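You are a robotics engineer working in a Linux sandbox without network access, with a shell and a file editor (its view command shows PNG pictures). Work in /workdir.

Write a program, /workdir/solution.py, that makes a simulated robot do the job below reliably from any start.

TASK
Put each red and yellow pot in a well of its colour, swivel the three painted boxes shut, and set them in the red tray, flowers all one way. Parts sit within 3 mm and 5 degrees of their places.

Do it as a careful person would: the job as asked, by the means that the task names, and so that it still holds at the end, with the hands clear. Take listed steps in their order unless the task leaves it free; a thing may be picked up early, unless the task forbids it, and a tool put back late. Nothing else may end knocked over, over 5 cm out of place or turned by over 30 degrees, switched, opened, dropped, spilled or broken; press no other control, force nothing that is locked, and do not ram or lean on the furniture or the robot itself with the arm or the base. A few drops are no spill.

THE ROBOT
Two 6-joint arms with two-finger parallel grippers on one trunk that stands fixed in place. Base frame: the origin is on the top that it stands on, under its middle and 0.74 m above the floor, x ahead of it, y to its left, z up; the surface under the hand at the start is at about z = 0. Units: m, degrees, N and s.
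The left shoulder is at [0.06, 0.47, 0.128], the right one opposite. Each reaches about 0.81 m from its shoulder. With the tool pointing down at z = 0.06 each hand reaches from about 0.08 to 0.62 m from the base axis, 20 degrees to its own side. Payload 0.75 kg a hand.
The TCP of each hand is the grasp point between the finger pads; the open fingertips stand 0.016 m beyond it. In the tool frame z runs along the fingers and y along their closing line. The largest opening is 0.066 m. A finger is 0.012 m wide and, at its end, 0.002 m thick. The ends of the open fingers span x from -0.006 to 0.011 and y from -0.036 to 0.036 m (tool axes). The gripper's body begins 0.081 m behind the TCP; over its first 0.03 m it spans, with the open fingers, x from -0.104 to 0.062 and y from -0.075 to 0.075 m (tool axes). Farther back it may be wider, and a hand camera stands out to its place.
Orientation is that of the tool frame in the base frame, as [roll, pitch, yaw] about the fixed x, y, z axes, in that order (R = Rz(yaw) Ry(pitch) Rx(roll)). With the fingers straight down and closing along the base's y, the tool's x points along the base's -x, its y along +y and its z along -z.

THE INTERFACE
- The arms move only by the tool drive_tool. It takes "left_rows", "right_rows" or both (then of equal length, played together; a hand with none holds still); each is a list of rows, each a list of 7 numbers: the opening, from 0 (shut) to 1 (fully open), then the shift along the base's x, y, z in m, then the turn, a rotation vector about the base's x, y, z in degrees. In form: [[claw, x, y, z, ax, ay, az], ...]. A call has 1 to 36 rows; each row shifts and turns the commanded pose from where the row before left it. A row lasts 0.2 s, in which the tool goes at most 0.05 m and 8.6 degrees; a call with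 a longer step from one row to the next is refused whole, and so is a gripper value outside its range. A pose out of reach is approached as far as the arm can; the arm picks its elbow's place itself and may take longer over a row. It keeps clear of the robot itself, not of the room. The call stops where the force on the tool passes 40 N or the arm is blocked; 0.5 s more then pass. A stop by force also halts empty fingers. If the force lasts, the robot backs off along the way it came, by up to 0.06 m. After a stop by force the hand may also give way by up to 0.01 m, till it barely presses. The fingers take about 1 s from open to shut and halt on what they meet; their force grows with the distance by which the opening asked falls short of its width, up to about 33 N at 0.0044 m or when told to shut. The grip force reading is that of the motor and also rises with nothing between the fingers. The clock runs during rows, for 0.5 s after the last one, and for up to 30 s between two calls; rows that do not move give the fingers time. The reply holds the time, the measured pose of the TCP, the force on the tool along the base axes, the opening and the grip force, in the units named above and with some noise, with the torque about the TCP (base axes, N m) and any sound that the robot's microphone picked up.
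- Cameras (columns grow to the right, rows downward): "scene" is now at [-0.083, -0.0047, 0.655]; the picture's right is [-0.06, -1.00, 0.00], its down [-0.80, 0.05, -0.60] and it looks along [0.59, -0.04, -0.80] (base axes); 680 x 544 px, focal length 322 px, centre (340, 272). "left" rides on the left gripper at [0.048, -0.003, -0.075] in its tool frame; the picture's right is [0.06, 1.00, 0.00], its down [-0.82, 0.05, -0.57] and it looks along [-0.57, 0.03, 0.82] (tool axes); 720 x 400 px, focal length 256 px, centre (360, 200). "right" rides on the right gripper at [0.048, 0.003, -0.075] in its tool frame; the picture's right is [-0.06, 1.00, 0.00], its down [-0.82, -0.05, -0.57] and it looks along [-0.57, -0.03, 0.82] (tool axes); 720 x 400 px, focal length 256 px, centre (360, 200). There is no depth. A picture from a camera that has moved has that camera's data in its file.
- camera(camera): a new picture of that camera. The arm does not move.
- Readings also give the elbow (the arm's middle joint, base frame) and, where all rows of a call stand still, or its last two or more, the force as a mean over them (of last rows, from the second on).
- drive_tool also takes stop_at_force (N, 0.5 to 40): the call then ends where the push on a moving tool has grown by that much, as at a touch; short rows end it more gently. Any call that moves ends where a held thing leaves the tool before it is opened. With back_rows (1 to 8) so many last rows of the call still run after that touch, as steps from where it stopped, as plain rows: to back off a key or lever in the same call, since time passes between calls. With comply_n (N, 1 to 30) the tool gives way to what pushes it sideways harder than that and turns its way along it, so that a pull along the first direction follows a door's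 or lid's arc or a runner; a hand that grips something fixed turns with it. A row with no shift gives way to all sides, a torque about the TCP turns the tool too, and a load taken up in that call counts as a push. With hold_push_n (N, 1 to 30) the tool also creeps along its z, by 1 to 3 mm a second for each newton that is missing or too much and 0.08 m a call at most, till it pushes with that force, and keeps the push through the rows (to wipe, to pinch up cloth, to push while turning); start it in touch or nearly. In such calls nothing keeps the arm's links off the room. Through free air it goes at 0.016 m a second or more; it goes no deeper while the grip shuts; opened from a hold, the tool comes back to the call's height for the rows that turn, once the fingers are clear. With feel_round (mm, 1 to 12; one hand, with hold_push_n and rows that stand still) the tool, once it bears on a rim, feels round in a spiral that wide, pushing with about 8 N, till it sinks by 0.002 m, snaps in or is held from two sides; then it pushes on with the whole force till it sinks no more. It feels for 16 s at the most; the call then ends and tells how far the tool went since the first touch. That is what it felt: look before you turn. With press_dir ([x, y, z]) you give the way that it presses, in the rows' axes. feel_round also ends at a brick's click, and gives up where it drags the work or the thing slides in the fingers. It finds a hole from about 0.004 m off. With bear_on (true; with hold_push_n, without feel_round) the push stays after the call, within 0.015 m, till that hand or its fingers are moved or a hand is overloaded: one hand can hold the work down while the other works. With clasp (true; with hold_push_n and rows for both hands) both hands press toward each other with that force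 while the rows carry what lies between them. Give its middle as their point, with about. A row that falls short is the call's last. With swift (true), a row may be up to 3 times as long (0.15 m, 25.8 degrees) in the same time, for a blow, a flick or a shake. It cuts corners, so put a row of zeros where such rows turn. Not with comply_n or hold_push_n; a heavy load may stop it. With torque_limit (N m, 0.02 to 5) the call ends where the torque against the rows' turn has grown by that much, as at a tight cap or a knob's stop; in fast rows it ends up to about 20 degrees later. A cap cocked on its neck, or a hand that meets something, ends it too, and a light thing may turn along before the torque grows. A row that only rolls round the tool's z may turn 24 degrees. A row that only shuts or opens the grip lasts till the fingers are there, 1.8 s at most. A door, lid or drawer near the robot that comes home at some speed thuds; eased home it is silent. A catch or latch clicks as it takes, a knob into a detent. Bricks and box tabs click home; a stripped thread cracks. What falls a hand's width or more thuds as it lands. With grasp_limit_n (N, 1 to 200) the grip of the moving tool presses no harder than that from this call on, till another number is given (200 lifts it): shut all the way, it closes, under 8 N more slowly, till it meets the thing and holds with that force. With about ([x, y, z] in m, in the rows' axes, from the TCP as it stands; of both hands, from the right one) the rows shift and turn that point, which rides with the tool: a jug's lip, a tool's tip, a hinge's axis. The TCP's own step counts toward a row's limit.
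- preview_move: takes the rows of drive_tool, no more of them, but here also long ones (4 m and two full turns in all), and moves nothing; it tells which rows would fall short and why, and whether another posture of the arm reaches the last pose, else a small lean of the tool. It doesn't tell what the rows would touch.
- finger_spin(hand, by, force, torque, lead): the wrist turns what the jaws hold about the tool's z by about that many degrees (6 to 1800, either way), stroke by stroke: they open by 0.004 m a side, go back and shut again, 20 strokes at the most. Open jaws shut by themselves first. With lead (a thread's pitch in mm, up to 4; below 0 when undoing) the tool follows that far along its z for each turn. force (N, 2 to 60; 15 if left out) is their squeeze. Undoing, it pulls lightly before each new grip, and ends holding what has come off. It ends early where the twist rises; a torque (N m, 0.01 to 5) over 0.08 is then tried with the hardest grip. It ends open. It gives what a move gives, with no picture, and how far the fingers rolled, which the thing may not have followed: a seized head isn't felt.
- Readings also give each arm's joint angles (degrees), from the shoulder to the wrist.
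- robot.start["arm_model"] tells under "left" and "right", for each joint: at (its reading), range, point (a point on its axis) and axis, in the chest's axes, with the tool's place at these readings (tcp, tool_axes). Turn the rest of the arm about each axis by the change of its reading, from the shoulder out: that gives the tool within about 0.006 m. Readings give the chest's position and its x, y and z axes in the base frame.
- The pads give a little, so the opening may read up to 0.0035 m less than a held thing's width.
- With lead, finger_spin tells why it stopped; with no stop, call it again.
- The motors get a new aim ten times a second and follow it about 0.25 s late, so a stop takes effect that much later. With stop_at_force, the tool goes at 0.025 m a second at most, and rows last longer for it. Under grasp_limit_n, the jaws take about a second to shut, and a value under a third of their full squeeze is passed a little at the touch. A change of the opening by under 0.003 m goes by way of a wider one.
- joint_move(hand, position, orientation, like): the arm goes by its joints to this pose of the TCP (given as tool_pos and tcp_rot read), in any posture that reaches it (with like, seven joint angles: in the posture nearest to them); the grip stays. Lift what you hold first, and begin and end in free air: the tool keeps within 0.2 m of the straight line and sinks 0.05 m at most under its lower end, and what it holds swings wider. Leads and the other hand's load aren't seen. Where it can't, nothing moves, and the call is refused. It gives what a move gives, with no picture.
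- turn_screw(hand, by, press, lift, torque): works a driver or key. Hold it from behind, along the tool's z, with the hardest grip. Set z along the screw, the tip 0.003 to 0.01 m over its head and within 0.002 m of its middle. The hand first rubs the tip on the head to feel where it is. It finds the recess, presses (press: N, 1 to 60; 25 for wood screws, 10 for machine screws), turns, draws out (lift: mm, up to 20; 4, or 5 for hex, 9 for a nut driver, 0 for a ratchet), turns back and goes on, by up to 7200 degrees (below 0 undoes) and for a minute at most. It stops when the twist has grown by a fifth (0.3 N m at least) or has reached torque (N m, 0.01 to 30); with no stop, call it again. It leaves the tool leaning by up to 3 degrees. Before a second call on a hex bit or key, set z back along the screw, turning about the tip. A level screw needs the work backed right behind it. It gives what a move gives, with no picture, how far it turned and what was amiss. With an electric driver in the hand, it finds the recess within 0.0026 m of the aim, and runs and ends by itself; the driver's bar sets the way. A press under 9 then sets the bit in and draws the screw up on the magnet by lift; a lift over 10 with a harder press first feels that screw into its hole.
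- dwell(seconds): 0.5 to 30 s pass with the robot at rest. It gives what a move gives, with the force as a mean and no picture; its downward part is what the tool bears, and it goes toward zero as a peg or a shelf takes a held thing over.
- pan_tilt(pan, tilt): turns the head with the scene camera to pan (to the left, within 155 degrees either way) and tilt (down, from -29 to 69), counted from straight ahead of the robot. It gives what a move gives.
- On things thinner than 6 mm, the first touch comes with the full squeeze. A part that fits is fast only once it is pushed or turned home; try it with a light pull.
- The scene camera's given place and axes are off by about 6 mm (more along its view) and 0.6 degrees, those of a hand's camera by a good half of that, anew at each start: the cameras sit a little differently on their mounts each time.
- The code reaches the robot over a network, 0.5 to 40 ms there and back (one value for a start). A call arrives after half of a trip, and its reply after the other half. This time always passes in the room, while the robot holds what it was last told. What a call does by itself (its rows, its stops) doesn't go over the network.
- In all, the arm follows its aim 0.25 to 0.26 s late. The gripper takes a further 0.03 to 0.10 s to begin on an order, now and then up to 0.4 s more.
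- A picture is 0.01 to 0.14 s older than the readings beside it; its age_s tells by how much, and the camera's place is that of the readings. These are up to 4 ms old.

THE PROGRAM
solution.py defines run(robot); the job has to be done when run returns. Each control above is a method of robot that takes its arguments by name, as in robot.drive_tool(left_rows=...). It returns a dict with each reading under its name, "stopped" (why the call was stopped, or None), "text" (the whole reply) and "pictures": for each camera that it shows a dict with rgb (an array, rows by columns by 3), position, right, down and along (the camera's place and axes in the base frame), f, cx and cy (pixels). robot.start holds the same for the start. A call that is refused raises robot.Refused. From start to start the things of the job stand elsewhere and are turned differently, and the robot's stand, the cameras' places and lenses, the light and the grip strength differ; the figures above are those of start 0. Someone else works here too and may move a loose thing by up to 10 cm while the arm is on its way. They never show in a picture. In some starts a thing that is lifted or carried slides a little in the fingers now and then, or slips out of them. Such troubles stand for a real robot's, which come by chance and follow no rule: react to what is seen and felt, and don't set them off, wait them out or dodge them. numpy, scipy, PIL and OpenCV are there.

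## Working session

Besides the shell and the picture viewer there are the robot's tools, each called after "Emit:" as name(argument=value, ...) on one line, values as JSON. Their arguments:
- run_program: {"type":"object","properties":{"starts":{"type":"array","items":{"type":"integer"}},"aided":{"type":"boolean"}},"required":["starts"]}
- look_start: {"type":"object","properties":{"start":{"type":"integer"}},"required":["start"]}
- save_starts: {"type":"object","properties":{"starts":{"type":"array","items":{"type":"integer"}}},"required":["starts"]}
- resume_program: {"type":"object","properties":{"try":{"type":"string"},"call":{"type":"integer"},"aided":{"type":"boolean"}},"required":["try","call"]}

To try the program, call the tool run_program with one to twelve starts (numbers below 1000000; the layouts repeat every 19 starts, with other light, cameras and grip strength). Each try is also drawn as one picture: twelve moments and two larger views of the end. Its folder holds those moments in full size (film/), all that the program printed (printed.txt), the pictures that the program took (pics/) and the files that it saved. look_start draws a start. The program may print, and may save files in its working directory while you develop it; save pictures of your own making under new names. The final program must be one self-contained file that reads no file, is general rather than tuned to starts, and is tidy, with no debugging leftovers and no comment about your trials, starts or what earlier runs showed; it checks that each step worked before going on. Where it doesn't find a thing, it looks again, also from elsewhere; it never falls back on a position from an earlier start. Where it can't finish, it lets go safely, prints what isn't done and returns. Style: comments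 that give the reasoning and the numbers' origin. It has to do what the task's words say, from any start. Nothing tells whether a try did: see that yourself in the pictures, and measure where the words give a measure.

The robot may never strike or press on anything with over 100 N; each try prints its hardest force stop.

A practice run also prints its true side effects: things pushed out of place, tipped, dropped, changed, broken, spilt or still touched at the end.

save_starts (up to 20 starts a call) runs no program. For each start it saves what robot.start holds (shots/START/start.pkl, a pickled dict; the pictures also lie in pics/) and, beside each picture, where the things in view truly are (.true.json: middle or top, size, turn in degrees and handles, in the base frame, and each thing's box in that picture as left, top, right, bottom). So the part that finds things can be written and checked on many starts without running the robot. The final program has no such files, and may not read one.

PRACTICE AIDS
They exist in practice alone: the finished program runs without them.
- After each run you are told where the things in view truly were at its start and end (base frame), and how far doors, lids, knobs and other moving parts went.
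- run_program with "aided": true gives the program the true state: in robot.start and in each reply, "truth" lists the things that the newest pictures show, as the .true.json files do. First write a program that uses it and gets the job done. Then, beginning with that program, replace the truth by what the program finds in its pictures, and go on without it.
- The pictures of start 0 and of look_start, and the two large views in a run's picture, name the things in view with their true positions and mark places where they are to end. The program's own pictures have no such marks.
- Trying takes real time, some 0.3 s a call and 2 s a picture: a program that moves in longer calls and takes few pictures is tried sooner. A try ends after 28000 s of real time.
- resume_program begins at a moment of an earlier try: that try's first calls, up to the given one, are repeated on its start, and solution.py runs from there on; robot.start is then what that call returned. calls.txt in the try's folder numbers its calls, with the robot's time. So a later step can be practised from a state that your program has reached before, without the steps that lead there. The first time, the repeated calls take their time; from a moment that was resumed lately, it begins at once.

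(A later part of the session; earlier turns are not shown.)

```bash
cd /workdir/dev; cat -n things.py; cat -n shapes.py
```

```text
     1	# ---- The things of the job ----
     2	
     3	class Thing:
     4	    """A part of the job: the middle of its foot, its turn about the vertical and, for a box, its lid's angle."""
     5	    round, on_tray, toppled = False, False, False
     6	    yaw_spread = 0.1        # how well its yaw is guessed before an edge fit
     7	    handicap = 0            # by how many edge points its fit must beat a likelier guess
     8	
     9	    def __init__(self, at, yaw=0.0, lid=0.0):
    10	        self.at, self.yaw, self.lid = np.array(at, float), yaw, lid
    11	        self.tilt = np.zeros(3)     # a rotation vector; only a close look at a box on the tray gives it a value
    12	
    13	    def world(self, points):
    14	        R = rz(self.yaw)
    15	        return points @ (turn(self.tilt) @ R if self.tilt.any() else R).T + self.at
    16	
    17	    def local(self, points):
    18	        return (points - self.at) @ rz(self.yaw)
    19	
    20	    def moved(self, at, yaw=None, lid=None):
    21	        """A copy that stands elsewhere."""
    22	        other = copy.copy(self)
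    23	        Thing.__init__(other, at, self.yaw if yaw is None else yaw, self.lid if lid is None else lid)
    24	        return other
    25	
    26	    def following(self, before, after):
    27	        """This thing as it would stand if it went along with another, from before to after."""
    28	        return self.moved(after.world(before.local(self.at)), self.yaw + after.yaw - before.yaw)
    29	
    30	    def apart(self, other):
    31	        return np.linalg.norm(self.at[:2] - other.at[:2])
    32	
    33	    def clear_of(self, others, distance):
    34	        return all(self.apart(other) > distance for other in others)
    35	
    36	    def facing(self, view):
    37	        return self
    38	
    39	    def hide_in(self, view, margin):
    40	        for solid in self.solids():
    41	            seen = (self.world(solid) - view.place) @ view.axes.T
    42	            if seen[:, 2].min() > 0.02:
    43	                pixels = view.pixel(seen)
    44	                view.hide(pixels[hull(pixels)], margin)
    45	
    46	
    47	class Box(Thing):
    48	    name, width = "box", 2 * BOX_HALF[1]
    49	    least_share = 0.5       # of its edges must fit; shadows and neighbours may spoil the rest
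    50	
    51	    def __init__(self, at, yaw=0.0, lid=0.0):
    52	        super().__init__(at, yaw, lid)
    53	        # Only a close look with a hand's camera makes a box count as filled, shut or seated.
    54	        self.filled, self.shut, self.seated = {RED: False, YELLOW: False}, False, False
    55	        self.checked = True                             # false while it is unknown what its wells hold
    56	        self.confirmed = False                          # seen seated since a hand was last among the pockets
    57	        self.pocket = None                              # the pocket that it is in or over
    58	        self.on_tray = False
    59	
    60	    def succeed(self, old):
    61	        """Takes over what close looks have shown of the same box, and returns itself."""
    62	        self.filled, self.checked, self.shut = old.filled, old.checked, old.shut and self.lid < AJAR
    63	        if self.shut:
    64	            self.lid = 0.0
    65	        return self
    66	
    67	    def probes(self, gap):
    68	        return box_probes(self.lid, gap)
    69	
    70	    def edges(self, view, R, t, lid):
    71	        return box_edges(view, R, t, lid, self.pocket is not None)
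    72	
    73	    def solids(self):
    74	        return [BODY, swivel(LID, self.lid)]
    75	
    76	    def skin(self):
    77	        """Points round its underside."""
    78	        foot = np.vstack([along(rectangle(BOX_HALF, 0.0), 0.016)[0], rectangle(BOX_HALF, 0.0)])
    79	        return np.vstack([foot, swivel(foot + BOX_TOP * UP, self.lid)])
    80	
    81	    def blocks(self):
    82	        """What the hands must keep clear of: (middle, yaw, half sizes, rounding, top)."""
    83	        return [(self.at, self.yaw, BOX_HALF, 0.0, self.at[2] + BOX_TOP),
    84	                (self.world(swivel(np.zeros(3), self.lid)), self.yaw + self.lid, BOX_HALF, 0.0, self.at[2] + LID_TOP)]
    85	
    86	    def facing(self, view):
    87	        """A shut box has the same outline both ways round; the flower tells which is right."""
    88	        petals = ring(0.008, 0.0, 16) + FLOWER
    89	        if self.lid < AJAR and view.redness(self.world(petals * [-1, 1, 1])) > view.redness(self.world(petals)) + 0.05:
    90	            return self.moved(self.at, wrap(self.yaw + np.pi))
    91	        return self
    92	
    93	    def rolled(self):
    94	        """The two ways in which it can lie under the same lid with one long side on the tray's rim."""
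    95	        ways = []
    96	        for roll in np.array([-1, 1]) * (TRAY_TOP - POCKET_FLOOR) / self.width:
    97	            ways.append(self.moved(self.world(np.array([0.0, LID_TOP * roll, (TRAY_TOP - POCKET_FLOOR) / 2]))))
    98	            ways[-1].tilt, ways[-1].handicap = roll * rz(self.yaw)[:, 0], 6
    99	        return ways
   100	
   101	    def well(self, colour, z):
   102	        return self.world(np.array([WELL_X[colour], 0.0, z]))
   103	
   104	    def content(self, view, colour):
   105	        """Whether a close picture shows a pot in this well and, if it leans, the direction in the box's frame
   106	        in which its rim is highest. Level or wedged, a pot has its mouth within 3 mm of the same place."""
   107	        def pose(x):
   108	            R = rz(self.yaw) @ turn([x[3], x[4], 0.0])
   109	            foot = self.well(colour, WELL_FLOOR + POT_H) + x[:3] - POT_H * R[:, 2]
   110	            return view.axes @ R, view.axes @ (foot - view.place), 0.0
   111	
   112	        def best(guesses):
   113	            spread = np.diag([0.002, 0.002, 0.002, 0.1, 0.1]) ** 2
   114	            fits = [Fit(view, lambda *_: rim_edges(Pot(self.at, colour)), pose, guess, spread, (8, 5, 3, 2))
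   115	                    for guess in guesses]
   116	            return max(fits, key=lambda fit: fit.merit - fit.surprise)
   117	
   118	        # A level pot shows nearly its whole rim, and the fit is good to 3 degrees.
   119	        level = best([x, y, -0.001, 0.0, 0.0] for x, y, _ in ring(0.002, 0.0, 4))
   120	        log("in well", colour, "share %.2f" % level.share, level.x * [1000, 1000, 1000, 57.3, 57.3])  # DEV
   121	        if level.share > 0.7 and np.linalg.norm(level.x[3:]) < np.radians(4.0):
   122	            return True, None
   123	        # A leaning one shows over half of it; an empty well's painted floor matches less.
   124	        leaning = best([0.0, 0.0, 0.002, x, y] for tilt in (0.35, 0.65) for x, y, _ in ring(tilt, 0.0, 8))
   125	        log("aslant", colour, "share %.2f" % leaning.share, leaning.x * [1000, 1000, 1000, 57.3, 57.3])  # DEV
   126	        if leaning.share > 0.52:
   127	            return True, unit(np.array([-leaning.x[4], leaning.x[3], 0.0]))
   128	        return False, None
   129	
   130	
   131	class ToppledBox(Box):
   132	    """A shut box that has been dropped and lies on one of its long sides."""
   133	    name, width, toppled, handicap = "toppled box", LID_TOP, True, 6
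   134	
   135	    def probes(self, gap):
   136	        top = along(rectangle(TOPPLED_HALF - 0.003, TOPPLED_TOP), 0.008)[0]
   137	        return [(top[:, None], ON_BOX, 1.0), (surround(TOPPLED_HALF, TOPPLED_TOP, gap, 0.01), BESIDE_BOX, 1.0)]
   138	
   139	    def edges(self, view, R, t, lid):
   140	        return [("wood", *outline(view, TOPPLED, TOPPLED @ R.T + t, 0.003)[0], False)]
   141	
   142	    def solids(self):
   143	        return [TOPPLED]
   144	
   145	    def blocks(self):
   146	        """Body and lid as one block, given for both."""
   147	        return 2 * [(self.at, self.yaw, TOPPLED_HALF, 0.0, self.at[2] + TOPPLED_TOP)]
   148	
   149	    def facing(self, view):
   150	        return self
   151	
   152	    def lid_side(self, view):
   153	        """1 if its lid faces its +y, -1 if its -y, and 0 if a close picture does not tell. The gap under the lid
   154	        shows as a line that is over a tenth darker than the wood beside it; the grain is fainter and broader."""
   155	        def gap(side):
   156	            seam = side * (BOX_TOP - LID_TOP / 2) + np.linspace(-0.003, 0.003, 25)
   157	            light = np.array([view.tint(self.world(np.linspace([-0.03, y, TOPPLED_TOP], [0.03, y, TOPPLED_TOP], 20)))[1]
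   158	                              for y in seam])
   159	            return (np.minimum(light[:-8], light[8:]) - light[4:-4]).max()
   160	
   161	        log("seam", gap(1) * 100, gap(-1) * 100)  # DEV
   162	        difference = gap(1) - gap(-1)
   163	        return np.sign(difference) if abs(difference) > 0.1 else 0
   164	
   165	
   166	class Tray(Thing):
   167	    name, least_share = "tray", 0.45
   168	    taken = ()                          # the pockets that hold a box
   169	
   170	    def probes(self, gap):
   171	        return tray_probes(gap, self.taken)
   172	
   173	    def edges(self, view, R, t, lid):
   174	        return tray_edges(view, R, t)
   175	
   176	    def solids(self):
   177	        return [TRAY]
   178	
   179	    def blocks(self):
   180	        return [(self.at, self.yaw, TRAY_HALF, 0.0, TRAY_TOP)]
   181	
   182	    def pocket(self, index):
   183	        return self.world(np.array([0.0, POCKET_Y[index], POCKET_FLOOR]))
   184	
   185	
   186	class Pot(Thing):
   187	    """A pot that has been dropped may lie on its side (one quarter turn from upright, its mouth toward its yaw)
   188	    or stand on its head (two)."""
   189	    round, width, least_share = True, 2 * POT_R, 0.55
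   190	
   191	    def __init__(self, at, colour, quarters=0, yaw=0.0):
   192	        super().__init__(at, yaw)
   193	        self.colour, self.quarters, self.name = colour, quarters, COLOUR_NAME[colour] + " pot"
   194	        self.middle = np.array([0.0, 0.0, POT_R if quarters == 1 else POT_H / 2])
   195	        self.yaw_spread, self.handicap = (0.1, 6) if quarters == 1 else (1e-4, 0)
   196	
   197	    def posed(self, points):
   198	        return (points - [0.0, 0.0, POT_H / 2]) @ turn([0.0, self.quarters * np.pi / 2, 0.0]).T + self.middle
   199	
   200	    def probes(self, gap):
   201	        return pot_probes(self.colour)
   202	
   203	    def edges(self, view, R, t, lid):
   204	        return pot_edges(view, R, t, self)
   205	
   206	    def solids(self):
   207	        return [self.posed(POT)]
   208	
   209	    def skin(self):
   210	        return ring(POT_R, 0.0, 10)
   211	
   212	    def blocks(self):
   213	        return [(self.at, 0.0, np.zeros(2), POT_R, self.at[2] + 2 * self.middle[2])]
     1	# ---- The parts ----
     2	
     3	# Dimensions of the parts in metres, measured in close pictures. A box's x runs from its yellow
     4	# well to its red one; the lid opens counter-clockwise about the pivot, and its flower ends up at +x.
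     5	BOX_HALF = np.array([0.0494, 0.0239])
     6	BOX_TOP, LID_TOP = 0.0263, 0.0327
     7	PIVOT = np.array([-0.0451, -0.0194, 0.0])
     8	LID_OPEN = np.radians(130.0)
     9	AJAR = 0.15         # below this angle a lid stays within the open jaws, and looks shut from afar
    10	TOPPLED_HALF, TOPPLED_TOP = np.array([BOX_HALF[0], LID_TOP / 2]), 2 * BOX_HALF[1]      # a shut box on its side
    11	FLOWER = np.array([0.024, 0.0, LID_TOP])
    12	WELL_X = {RED: 0.0229, YELLOW: -0.0229}
    13	WELL_R, RING_R, WELL_FLOOR = 0.0198, 0.0221, 0.0025
    14	POT_R, POT_H, MOUTH_R, RIM_R = 0.0165, 0.017, 0.0098, 0.013
    15	TRAY_HALF = np.array([0.066, 0.108])               # x along the pockets, y across them
    16	TRAY_TOP, POCKET_FLOOR = 0.016, 0.004
    17	POCKET_HALF = np.array([0.0507, 0.0253])
    18	POCKET_Y = (-0.068, 0.0, 0.068)
    19	STRIPE_X, STRIPE_HALF = 0.0591, np.array([0.0012, 0.100])
    20	
    21	
    22	def ring(radius, z, count, x=0.0):
    23	    a = np.arange(count) * 2 * np.pi / count
    24	    return np.c_[x + radius * np.cos(a), radius * np.sin(a), np.full(count, z)]
    25	
    26	
    27	def rectangle(half, z, centre=(0.0, 0.0), corner=0.0):
    28	    """Counter-clockwise corner points; rounded corners get three points each."""
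    29	    points = []
    30	    for k, sign in enumerate([(1, 1), (-1, 1), (-1, -1), (1, -1)]):
    31	        for a in (np.pi / 2 * (k + np.array([0.0, 0.5, 1.0])) if corner else [0.0]):
    32	            points.append(centre + sign * (half - corner) + corner * np.array([np.cos(a), np.sin(a)]))
    33	    return np.c_[points, np.full(len(points), z)]
    34	
    35	
    36	def prism(half, low, high, corner=0.0):
    37	    return np.vstack([rectangle(half, low, corner=corner), rectangle(half, high, corner=corner)])
    38	
    39	
    40	def along(polygon, spacing):
    41	    """Points spread along a closed polygon, and the polygon's direction at each."""
    42	    points, directions = [], []
    43	    for a, b in zip(polygon, np.roll(polygon, -1, 0)):
    44	        count = int(round(np.linalg.norm(b - a) / spacing))
    45	        if count:
    46	            points.append(a + (b - a) * ((np.arange(count) + 0.5) / count)[:, None])
    47	            directions.append(np.tile(unit(b - a), (count, 1)))
    48	    if not points:
    49	        return np.zeros((0, 3)), np.zeros((0, 3))
    50	    return np.vstack(points), np.vstack(directions)
    51	
    52	
    53	def swivel(points, lid):
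    54	    """Points of the shut lid, carried round the pivot to the opening angle."""
    55	    return (points - PIVOT) @ rz(lid).T + PIVOT
    56	
    57	
    58	BODY = prism(BOX_HALF, 0.0, BOX_TOP)
    59	LID = prism(BOX_HALF + 0.0003, BOX_TOP + 0.0003, LID_TOP, corner=0.004)
    60	TOPPLED = prism(TOPPLED_HALF, 0.0, TOPPLED_TOP)
    61	TRAY = prism(TRAY_HALF, 0.0, TRAY_TOP)
    62	POT = np.vstack([ring(r, z, 40) for r, z in [(0.012, 0.0), (0.015, 0.003), (0.0163, 0.006), (POT_R, 0.0085),
    63	                                             (0.0163, 0.011), (0.015, 0.0145), (RIM_R, POT_H)]])
```

```bash
cd /workdir/dev; cat -n arm.py
```

```text
     1	# ---- The arms ----
     2	
     3	DOWN = np.diag([-1.0, 1.0, -1.0])       # the tool pointing down, its camera looking toward +x
     4	FULL_OPENING = 0.066
     5	HAND_LENGTH = 0.216                     # from the fingertips back to the wrist's centre, in the arm model
     6	STRETCH = 0.606                         # from the shoulder to the wrist with the elbow straight, likewise
     7	
     8	# A joint stays put until its aim is this far away: its friction over its stiffness, as the readings show it.
     9	PLAY = np.radians([0.28, 0.52, 0.45, 0.12, 0.12, 0.22])
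    10	# Gravity bends the joints by so much for each metre that the wrist stands out from the shoulder, likewise.
    11	DROOP = np.radians([0.0, 2.9, 0.7, 0.0, -0.8, 0.0])
    12	# What the calibrated arm model leaves open of the hand's height and tilts: 0.7 mm and a third of a degree.
    13	SCATTER = np.diag([0.0007, 0.006, 0.006]) ** 2
    14	# Far from where it was calibrated, the model may be off by some 4 mm more in height.
    15	NEW_POSTURE = np.diag(0.004 ** 2 * (np.arange(12) == 8))
    16	
    17	
    18	class Trouble(Exception):
    19	    """A step did not work out; the caller lets go safely and looks at the table afresh."""
    20	
    21	
    22	def attitude(yaw, lean=0.0):
    23	    """Tool rotation: the camera looks toward yaw, and the fingers lean that way from the vertical."""
    24	    return rz(yaw) @ turn([0.0, -lean, 0.0]) @ DOWN
    25	
    26	
    27	def heading(R):
    28	    """The yaw of a hand or a thing, read from its y axis, which stays level when a hand leans."""
    29	    return np.arctan2(-R[0, 1], R[1, 1])
    30	
    31	
    32	def raised(pose, by):
    33	    return pose[0] + by * UP, pose[1]
    34	
    35	
    36	class Arm:
    37	    """One arm. Its poses are (point between the fingertips, tool rotation), corrected by what the camera taught."""
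    38	
    39	    def __init__(self, robot, side):
    40	        self.robot, self.side = robot, side
    41	        self.sign = 1.0 if side == "left" else -1.0
    42	        self.chain = Chain(robot.start["arm_model"][side], np.array(robot.start["chest position"]))
    43	        self.read(robot.start)
    44	        self.claw = self.opening
    45	        # The hand starts out commanded straight down, and hangs a little below that.
    46	        p, R = self.chain.forward(self.q)
    47	        self.aim = self.chain.inverse(p + 0.004 * UP, attitude(heading(R)) if R[2, 2] < -0.998 else R, self.q)
    48	        self.sag = self.aim - self.q + self.droop(self.q)       # how far the joints rest from their aim, droop aside
    49	        self.forget()
    50	        view = View(robot.start["pictures"][side])
    51	        self.optics = view.axes @ R
    52	        self.mount = locate_mount(view, R.T @ (view.place - p), self.optics, self.opening)
    53	        self.load, self.hold = None, None       # the thing held, and its (R, t) from the fingertips in the tool's axes
    54	        self.parked = False
    55	
    56	    def forget(self):
    57	        """Start afresh with what the hand's camera is to teach."""
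    58	        self.calibrated, self.setbacks = False, 0
    59	        # Unknown errors of the readings: six joint zeros, then a shift and a turn in the tool's frame.
    60	        # The task gives their effect: some millimetres and 2 to 6 degrees at the fingertips.
    61	        self.error = np.zeros(12)
    62	        self.doubt = np.diag(np.r_[np.radians([0.6, 0.6, 0.6, 2.5, 2.5, 3.0]), [0.002] * 3, [0.007] * 3] ** 2)
    63	        # The arm's base turn and shift against the scene camera's map, which is itself off by 6 mm and 0.6 degrees.
    64	        self.shift, self.map_doubt = np.zeros(3), np.diag([0.025, 0.008, 0.008]) ** 2
    65	
    66	    def read(self, reply):
    67	        """The tool's pose is read more finely than the joints, so they are worked out from it."""
    68	        rough = np.radians(np.array(reply[self.side + "_joint angles"])[[0, 1, 3, 4, 5, 6]])
    69	        R = Rotation.from_euler("xyz", reply[self.side + "_tcp_rot"], degrees=True).as_matrix()
    70	        q = self.chain.inverse(np.array(reply[self.side + "_tool_pos"]), R, rough)
    71	        self.q = rough if q is None else q
    72	        self.opening = reply[self.side + "_opening"]
    73	
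    74	    def pose(self):
    75	        p, R = self.chain.forward(self.q + self.error[:6])
    76	        return p + R @ (TIP + self.error[6:9]) + self.shift, R @ turn(self.error[9:])
    77	
    78	    def solve(self, pose, near=None):
    79	        """Joint readings for a pose, or None if it lies beyond the joints' ranges."""
    80	        R = pose[1] @ turn(-self.error[9:])
    81	        if near is None:
    82	            bearing = self.polar(pose[0])[0]
    83	            near = np.array([-self.sign * bearing, 0.3, 1.5, 0.0, 1.3, self.sign * wrap(heading(R) - bearing)])
    84	        q = self.chain.inverse(pose[0] - self.shift - R @ (TIP + self.error[6:9]), R, near + self.error[:6])
    85	        if q is None:
    86	            return None
    87	        q = q - self.error[:6]
    88	        margin = np.radians([3, 3, 7, 3, 3, 3])         # a nearly straight elbow cannot be steered finely
    89	        inside = ((q > self.chain.range[:, 0] + margin) & (q < self.chain.range[:, 1] - margin)).all()
    90	        return q if inside and q[4] > 0.2 else None     # a straight wrist would have to flip over
    91	
    92	    def angles(self, poses):
    93	        """Joint readings along a way that starts where the arm is, or None."""
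    94	        angles = [self.q]
    95	        for pose in poses:
    96	            angles.append(self.solve(pose, angles[-1]))
    97	            if angles[-1] is None:
    98	                return None
    99	        return angles[1:]
   100	
   101	    def polar(self, point):
   102	        """Bearing and distance from the shoulder, seen from above."""
   103	        d = point[..., :2] - self.chain.shoulder[:2]
   104	        return np.arctan2(d[..., 1], d[..., 0]), np.linalg.norm(d, axis=-1)
   105	
   106	    def stretch(self, tips, turns):
   107	        """Distance from the shoulder to the wrist for these poses."""
   108	        return np.linalg.norm(tips - self.shift - HAND_LENGTH * turns[..., 2] - self.chain.shoulder, axis=-1)
   109	
   110	    def droop(self, q):
   111	        p, R = self.chain.forward(q)
   112	        return DROOP * self.polar(p + (TIP_Z - HAND_LENGTH) * R[:, 2])[1]
   113	
   114	    def aim_for(self, q):
   115	        """The aim under which the joints come to rest at q."""
   116	        return q + self.sag - self.droop(q)
   117	
   118	    def line(self, a, b, pace, bow=(0.0, 0.0)):
   119	        """Poses from a to b, one for each row, easing in and out. The way runs round the shoulder (its middle
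   120	        shifted in bearing and radius by bow), and the wrist turns the way that its range allows."""
   121	        ends = []
   122	        for p, R in (a, b):
   123	            bearing, radius = self.polar(p)
   124	            yaw = bearing + wrap(heading(R) - bearing)
   125	            ends.append(np.r_[bearing, radius, p[2], yaw, rotvec(rz(-yaw) @ R @ DOWN)])
   126	        change = ends[1] - ends[0]
   127	        span = np.abs(change[:3]) + np.pi * np.abs(np.r_[bow, 0.0])
   128	        length = np.linalg.norm(span * [max(ends[0][1], ends[1][1]), 1.0, 1.0])
   129	        count = int(np.ceil(1.3 * max(length / pace, np.linalg.norm(change[3:]) / 0.135, 0.01)))
   130	        even, poses = np.arange(1, count + 1) / count, []
   131	        for s in even - 0.28 * np.sin(2 * np.pi * even) / (2 * np.pi):
   132	            bearing, radius, z, yaw, *tilt = ends[0] + s * change
   133	            bearing, radius = (bearing, radius) + np.sin(np.pi * s) * np.array(bow)
   134	            flat = self.chain.shoulder[:2] + radius * np.array([np.cos(bearing), np.sin(bearing)])
   135	            poses.append((np.r_[flat, z], rz(yaw) @ turn(tilt) @ DOWN))
   136	        return poses
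   137	
   138	    def rows(self, aims):
   139	        """drive_tool rows that lead the joints' aim through these angles; a row allows 0.05 m and 8.6 degrees."""
   140	        rows, (p, R) = [], self.chain.forward(self.aim)
   141	        for aim in aims:
   142	            p2, R2 = self.chain.forward(aim)
   143	            shift, spin = p2 - p, np.degrees(rotvec(R2 @ R.T))
   144	            parts = int(max(np.linalg.norm(shift) / 0.049, np.linalg.norm(spin) / 8.5)) + 1
   145	            rows += [[float(v) for v in np.r_[min(self.claw / FULL_OPENING, 1.0), shift / parts, spin / parts]]] * parts
   146	            p, R = p2, R2
   147	        self.aim = aims[-1]
   148	        return rows
   149	
   150	    def send(self, rows):
   151	        """Play the rows; raises Trouble if the arm is stopped or loses its load."""
   152	        self.parked = False
   153	        rows = dev_sabotage(self, rows)  # DEV
   154	        for first in range(0, len(rows), 36):
   155	            reply = self.robot.drive_tool(**{self.side + "_rows": rows[first:first + 36]})
   156	            self.read(reply)
   157	            stop = reply["stopped"] or ("out of reach" if "out of reach" in reply["text"] else None)
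   158	            if stop:
   159	                self.aim = self.aim_for(self.q)     # the command ended somewhere unknown, close to where the arm is
   160	                log("STOP", self.side, reply["text"][:400].replace("\n", " | "), self.opening)  # DEV
   161	            if self.load and (stop or self.opening < 0.02):
   162	                self.read(self.robot.dwell(seconds=1.0))        # time for empty fingers to shut
   163	                if not self.holding():
   164	                    load, self.load = self.load, None
   165	                    raise Trouble("the %s slipped out of the %s hand" % (load.name, self.side))
   166	            if stop:
   167	                raise Trouble("the %s arm was stopped: %s" % (self.side, stop))
   168	
   169	    def holding(self):
   170	        """The pads give by up to 3.5 mm; a wider reading means that the thing sits askew."""
   171	        return -0.006 < self.opening - self.load.width < 0.003
   172	
   173	    def jaws(self, opening):
   174	        self.claw = opening
   175	        self.send(self.rows([self.aim]))
   176	
   177	    def drive(self, poses, free=True):
   178	        """Go through the poses. Every joint's aim leads by its play, and is centred again at the end,
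   179	        so that the arm does not creep. A free move also shows how far the joints sag."""
   180	        angles, aims, last, lead = self.angles(poses), [], self.q, np.zeros(6)
   181	        if angles is None:
   182	            raise Trouble("the %s arm cannot reach a pose" % self.side)
   183	        for q in angles:
   184	            moved = np.abs(q - last) > np.radians(0.04)
   185	            lead = np.where(moved, PLAY * np.sign(q - last), lead)
   186	            last = np.where(moved, q, last)
   187	            aims.append(self.aim_for(last) + lead)
   188	        far = np.abs(last - self.q).max() > 0.2
   189	        self.send(self.rows(aims + [aims[-1], aims[-1] - lead]))
   190	        log("  drive %d" % len(poses), (self.pose()[0] - poses[-1][0]) * 1000, np.degrees(last - self.q), "sag", np.degrees(self.sag))  # DEV
   191	        if free:
   192	            # After a long way the miss is mostly a change of sag; after a short one it is mostly chance.
   193	            self.sag = self.sag + (0.8 if far else 0.35) * np.clip(last - self.q, -0.03, 0.03)
   194	
   195	    def go(self, pose, pace=0.02, free=True):
   196	        self.drive(self.line(self.pose(), pose, pace), free)
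   197	
   198	    def trim(self, pose, tolerance):
   199	        """Bring the fingertips within the tolerance of a pose close by. The big joints jump by 2 mm
   200	        once they move at all, so the last millimetres are made by tilting the wrist."""
   201	        for _ in range(4):
   202	            tip, R = self.pose()
   203	            miss, twist = pose[0] - tip, wrap(heading(pose[1]) - heading(R))
   204	            miss[:2] += self.slope()[:2] * miss[2]       # as it will be after a dip to that height
   205	            tilt = np.linalg.norm(rotvec(rz(twist) @ R @ pose[1].T))
   206	            if abs(miss[2]) > 0.0022 or np.linalg.norm(miss[:2]) > 0.0035 or tilt > 0.025:
   207	                self.go(pose, 0.008)
   208	            elif max(np.linalg.norm(miss[:2]), abs(twist) * BOX_HALF[0]) > tolerance:
   209	                lever = HAND_LENGTH * R[:, 2]
   210	                swing = np.cross(lever, miss * [1, 1, 0]) / HAND_LENGTH ** 2
   211	                self.drive([(tip + np.cross(swing, lever), rz(twist) @ turn(swing) @ R)])
   212	            else:
   213	                break
   214	
   215	    def slope(self):
   216	        """The fingertips' way per metre of descent if the shoulder alone moves."""
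   217	        way = np.cross(self.chain.jacobian(self.q + self.error[:6])[3:, 1], self.pose()[0] - self.chain.shoulder)
   218	        return way / -way[2]
   219	
   220	    def dip(self, z):
   221	        """Down to this height by the shoulder alone. A straight line strays by 2 mm, as the joints break loose
   222	        one after another; the arc of one joint keeps true, unless a jerk shakes the wrist loose. So the arm
   223	        first rests for four rows, and then sinks by half a millimetre a row."""
   224	        step = (z - self.pose()[0][2]) / self.chain.jacobian(self.q + self.error[:6])[2, 1]
   225	        goal = self.aim_for(self.q)[1] + np.sign(step) * PLAY[1] + step
   226	        aims = np.tile(self.aim, (25, 1))
   227	        aims[:, 1] += (goal - self.aim[1]) * np.clip(np.arange(-3, 22) / 20, 0.0, 1.0)
   228	        before = self.q  # DEV
   229	        self.send(self.rows(aims))
   230	        log("dip", np.degrees(self.q - before), "%.1f" % np.degrees(step))  # DEV
   231	
   232	    def points(self):
   233	        """The outside of the hand and of what it holds, from the fingertips in the tool's axes."""
   234	        points = hand_points(max(self.opening, self.claw))
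   235	        if self.load:
   236	            points = np.vstack([points, self.load.skin() @ self.hold[0].T + self.hold[1]])
   237	        return points
   238	
   239	    def see(self):
   240	        """A picture with the fingers and their load blanked out. It also shows how the load sits."""
   241	        tip, R = self.pose()
   242	        picture = self.robot.camera(camera=self.side)["pictures"][self.side]
   243	        view = View(picture, tip + R @ (self.mount - TIP), self.optics @ R.T)
   244	        dev_picture(self, view, picture)  # DEV
   245	        for side in (-1, 1):
   246	            view.hide(view.pixel((finger_outline(self.opening, side) - self.mount) @ self.optics.T), 4)
   247	        if self.load:
   248	            self.follow_load(view)
   249	            for solid in self.load.solids():
   250	                pixels = view.pixel((solid @ self.hold[0].T + self.hold[1] + TIP - self.mount) @ self.optics.T)
   251	                view.hide(pixels[hull(pixels)], 3)
   252	        return view
   253	
   254	    def follow_load(self, view):
   255	        """A held thing can slide along the pads and pivot between them, but hardly move otherwise."""
   256	        def held(x):
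   257	            return turn(x[3:6]) @ self.hold[0], turn(x[3:6]) @ self.hold[1] + x[:3]
   258	
   259	        def pose(x):
   260	            R, t = held(x)
   261	            return self.optics @ R, self.optics @ (t + TIP - self.mount), x[6]
   262	
   263	        guess = np.r_[np.zeros(6), self.load.lid]
   264	        spread = np.diag([0.004, 0.0008, 0.004, 0.06 if self.load.round else 0.012, 0.12, 0.01, 0.02]) ** 2
   265	        # The wide search finds a load that has slid, but may also catch on the painted ring behind a pot.
   266	        fits = [Fit(view, self.load.edges, pose, guess, spread, wide + (6, 4, 2.5, 2)) for wide in ((), (24, 16, 10))]
   267	        fit = max(fits, key=lambda fit: fit.merit - fit.surprise)
   268	        dev_fit("hold " + self.load.name, view, self.load.edges, pose, fit, fit.x * [1000, 1000, 1000, 57.3, 57.3, 57.3, 57.3])  # DEV
   269	        if fit.share > 0.4:
   270	            self.hold, self.load.lid = held(fit.x), fit.x[6]
   271	
   272	    def measure(self, view, guesses, level, again=False):
   273	        """The thing as this picture shows it near the best of the guesses, or None. If it stands level, its size
   274	        and slant in the picture also tell the hand's true height and tilt, which refines the arm's errors.
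   275	        When it is seen again, a few edges will do, and what they leave open stays as it was guessed."""
   276	        tip, R = self.pose()
   277	        effect = np.c_[self.chain.jacobian(self.q + self.error[:6]), block_diag(R, R)][2:5]
   278	
   279	        def pose(x, thing):
   280	            """x holds the thing's x, y, yaw and lid, then the errors of the hand's height and tilts.
   281	            If the thing may lean, these stand for its own height and tilts, the other way round."""
   282	            correction, pivot = turn([x[5], x[6], 0.0]), tip if level else thing.at
   283	            axes = view.axes @ correction.T
   284	            place = pivot + x[4] * UP + correction @ (view.place - pivot)
   285	            return axes @ rz(x[2]), axes @ (np.r_[x[:2], thing.at[2]] - place), x[3]
   286	
   287	        def attempt(thing, doubt):
   288	            expected = effect @ doubt @ effect.T + SCATTER if level else np.diag([0.008, 0.12, 0.12]) ** 2
   289	            spread = block_diag(np.diag([0.008, 0.008, thing.yaw_spread, 0.06]) ** 2, expected)
   290	            guess = np.r_[thing.at[:2], thing.yaw, thing.lid, 0.0, -thing.tilt[:2]]
   291	            fit = Fit(view, thing.edges, functools.partial(pose, thing=thing), guess, spread, (12, 8, 5, 3, 2))
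   292	            # What is less likely has to fit clearly better. A thing seen again is expected within about 2 mm.
   293	            handicap = thing.handicap + 0.12 * fit.sought * (doubt is not self.doubt)
   294	            handicap += again * np.sum((fit.x[:2] - guesses[0].at[:2]) ** 2) / 0.002 ** 2
   295	            return fit.merit - handicap, fit, thing, doubt, expected
   296	
   297	        attempts = [attempt(thing, self.doubt) for thing in guesses]
   298	        # Only a first look may doubt the hand's height; the few edges of a later one would fit a wrong height too.
   299	        if level and not again and max(fit.share for _, fit, *_ in attempts[:2]) < 0.88:
   300	            attempts += [attempt(thing, self.doubt + NEW_POSTURE) for thing in guesses]
   301	        _, fit, thing, doubt, expected = max(attempts, key=lambda entry: entry[0])
   302	        # If only parallel edges have caught, the thing may lie anywhere along them: seek the edges that run across.
   303	        variances, ways = np.linalg.eigh(fit.covariance[:2, :2])
   304	        if not again and fit.found and variances[1] > 0.004 ** 2:
   305	            places = [np.r_[fit.x[:2] + step * ways[:, 1], thing.at[2]] for step in np.arange(-0.024, 0.025, 0.004)]
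   306	            slid = [attempt(thing.moved(place, *fit.x[2:4]), doubt) for place in places]
   307	            attempts += [entry for entry in slid if np.trace(entry[1].covariance[:2, :2]) < 0.0015 ** 2]
   308	            _, fit, thing, doubt, expected = max(attempts, key=lambda entry: entry[0])
   309	            log("  slid")  # DEV
   310	        dev_fit(thing.name + "-Q" * getattr(thing, "quarters", 0) + "-L" * (doubt is not self.doubt), view, thing.edges, functools.partial(pose, thing=thing), fit, np.r_[fit.x * [1000, 1000, 57.3, 57.3, 1000, 57.3, 57.3], np.sqrt(np.diag(fit.covariance))[:3] * [1000, 1000, 57.3]])  # DEV
   311	        # A calibrated arm is never 15 mm off in height; such a fit has taken the thing for something else.
   312	        mistaken = level and self.calibrated and abs(fit.x[4]) > 0.015
   313	        if mistaken or fit.share < thing.least_share or fit.found < (8 if again else 15):
   314	            return None
   315	        # A Kalman step on the arm's errors. The larger the correction, the better the fit has to be.
   316	        if level and not thing.round and fit.found >= 25 and fit.share > 0.65 + 20 * abs(fit.x[4]):
   317	            gain = doubt @ effect.T @ np.linalg.inv(expected)
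   318	            self.error = self.error + gain @ fit.x[4:]
   319	            self.doubt = doubt - gain @ (expected - fit.covariance[4:, 4:]) @ gain.T
   320	            self.relocate(view)
   321	        turned, at, lid = fit.pose
   322	        seen = thing.moved(view.place + view.axes.T @ at, heading(view.axes.T @ turned), lid)
   323	        seen.turn = view.axes.T @ turned
   324	        if not level:
   325	            seen.tilt = -np.r_[fit.x[5:], 0.0]
   326	        seen.share = fit.share  # DEV
   327	        return seen
   328	
   329	    def relocate(self, view):
   330	        """Give the view the camera's place according to what is now known of the arm."""
   331	        tip, R = self.pose()
   332	        view.place, view.axes = tip + R @ (self.mount - TIP), self.optics @ R.T
   333	
   334	    def register(self, view, seen, known):
   335	        """Draw the arm's idea of the table toward the scene camera's, by a thing that both have seen,
   336	        so that obstacles are where the map has them. Returns the thing seen, in the new terms."""
   337	        effect = np.c_[np.cross(self.chain.axes[0], seen.at - self.chain.shoulder)[:2], np.eye(2)]
   338	        self.map_doubt = self.map_doubt + np.diag([0.0, 0.002, 0.002]) ** 2     # the two maps differ in scale too
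   339	        expected, miss = effect @ self.map_doubt @ effect.T + np.eye(2) * 0.0025 ** 2, (known.at - seen.at)[:2]
   340	        if miss @ np.linalg.solve(expected, miss) > 3.5 ** 2:                    # it has been moved meanwhile
   341	            return seen
   342	        gain = self.map_doubt @ effect.T @ np.linalg.inv(expected)
   343	        change, place, axes = gain @ miss, view.place, view.axes
   344	        self.error[0] += change[0]
   345	        self.shift[:2] += change[1:]
   346	        self.map_doubt = self.map_doubt - gain @ effect @ self.map_doubt
   347	        self.relocate(view)
   348	        swing = view.axes.T @ axes
   349	        seen.at, seen.turn = view.place + swing @ (seen.at - place), swing @ seen.turn
   350	        seen.yaw = heading(seen.turn)
   351	        return seen
```

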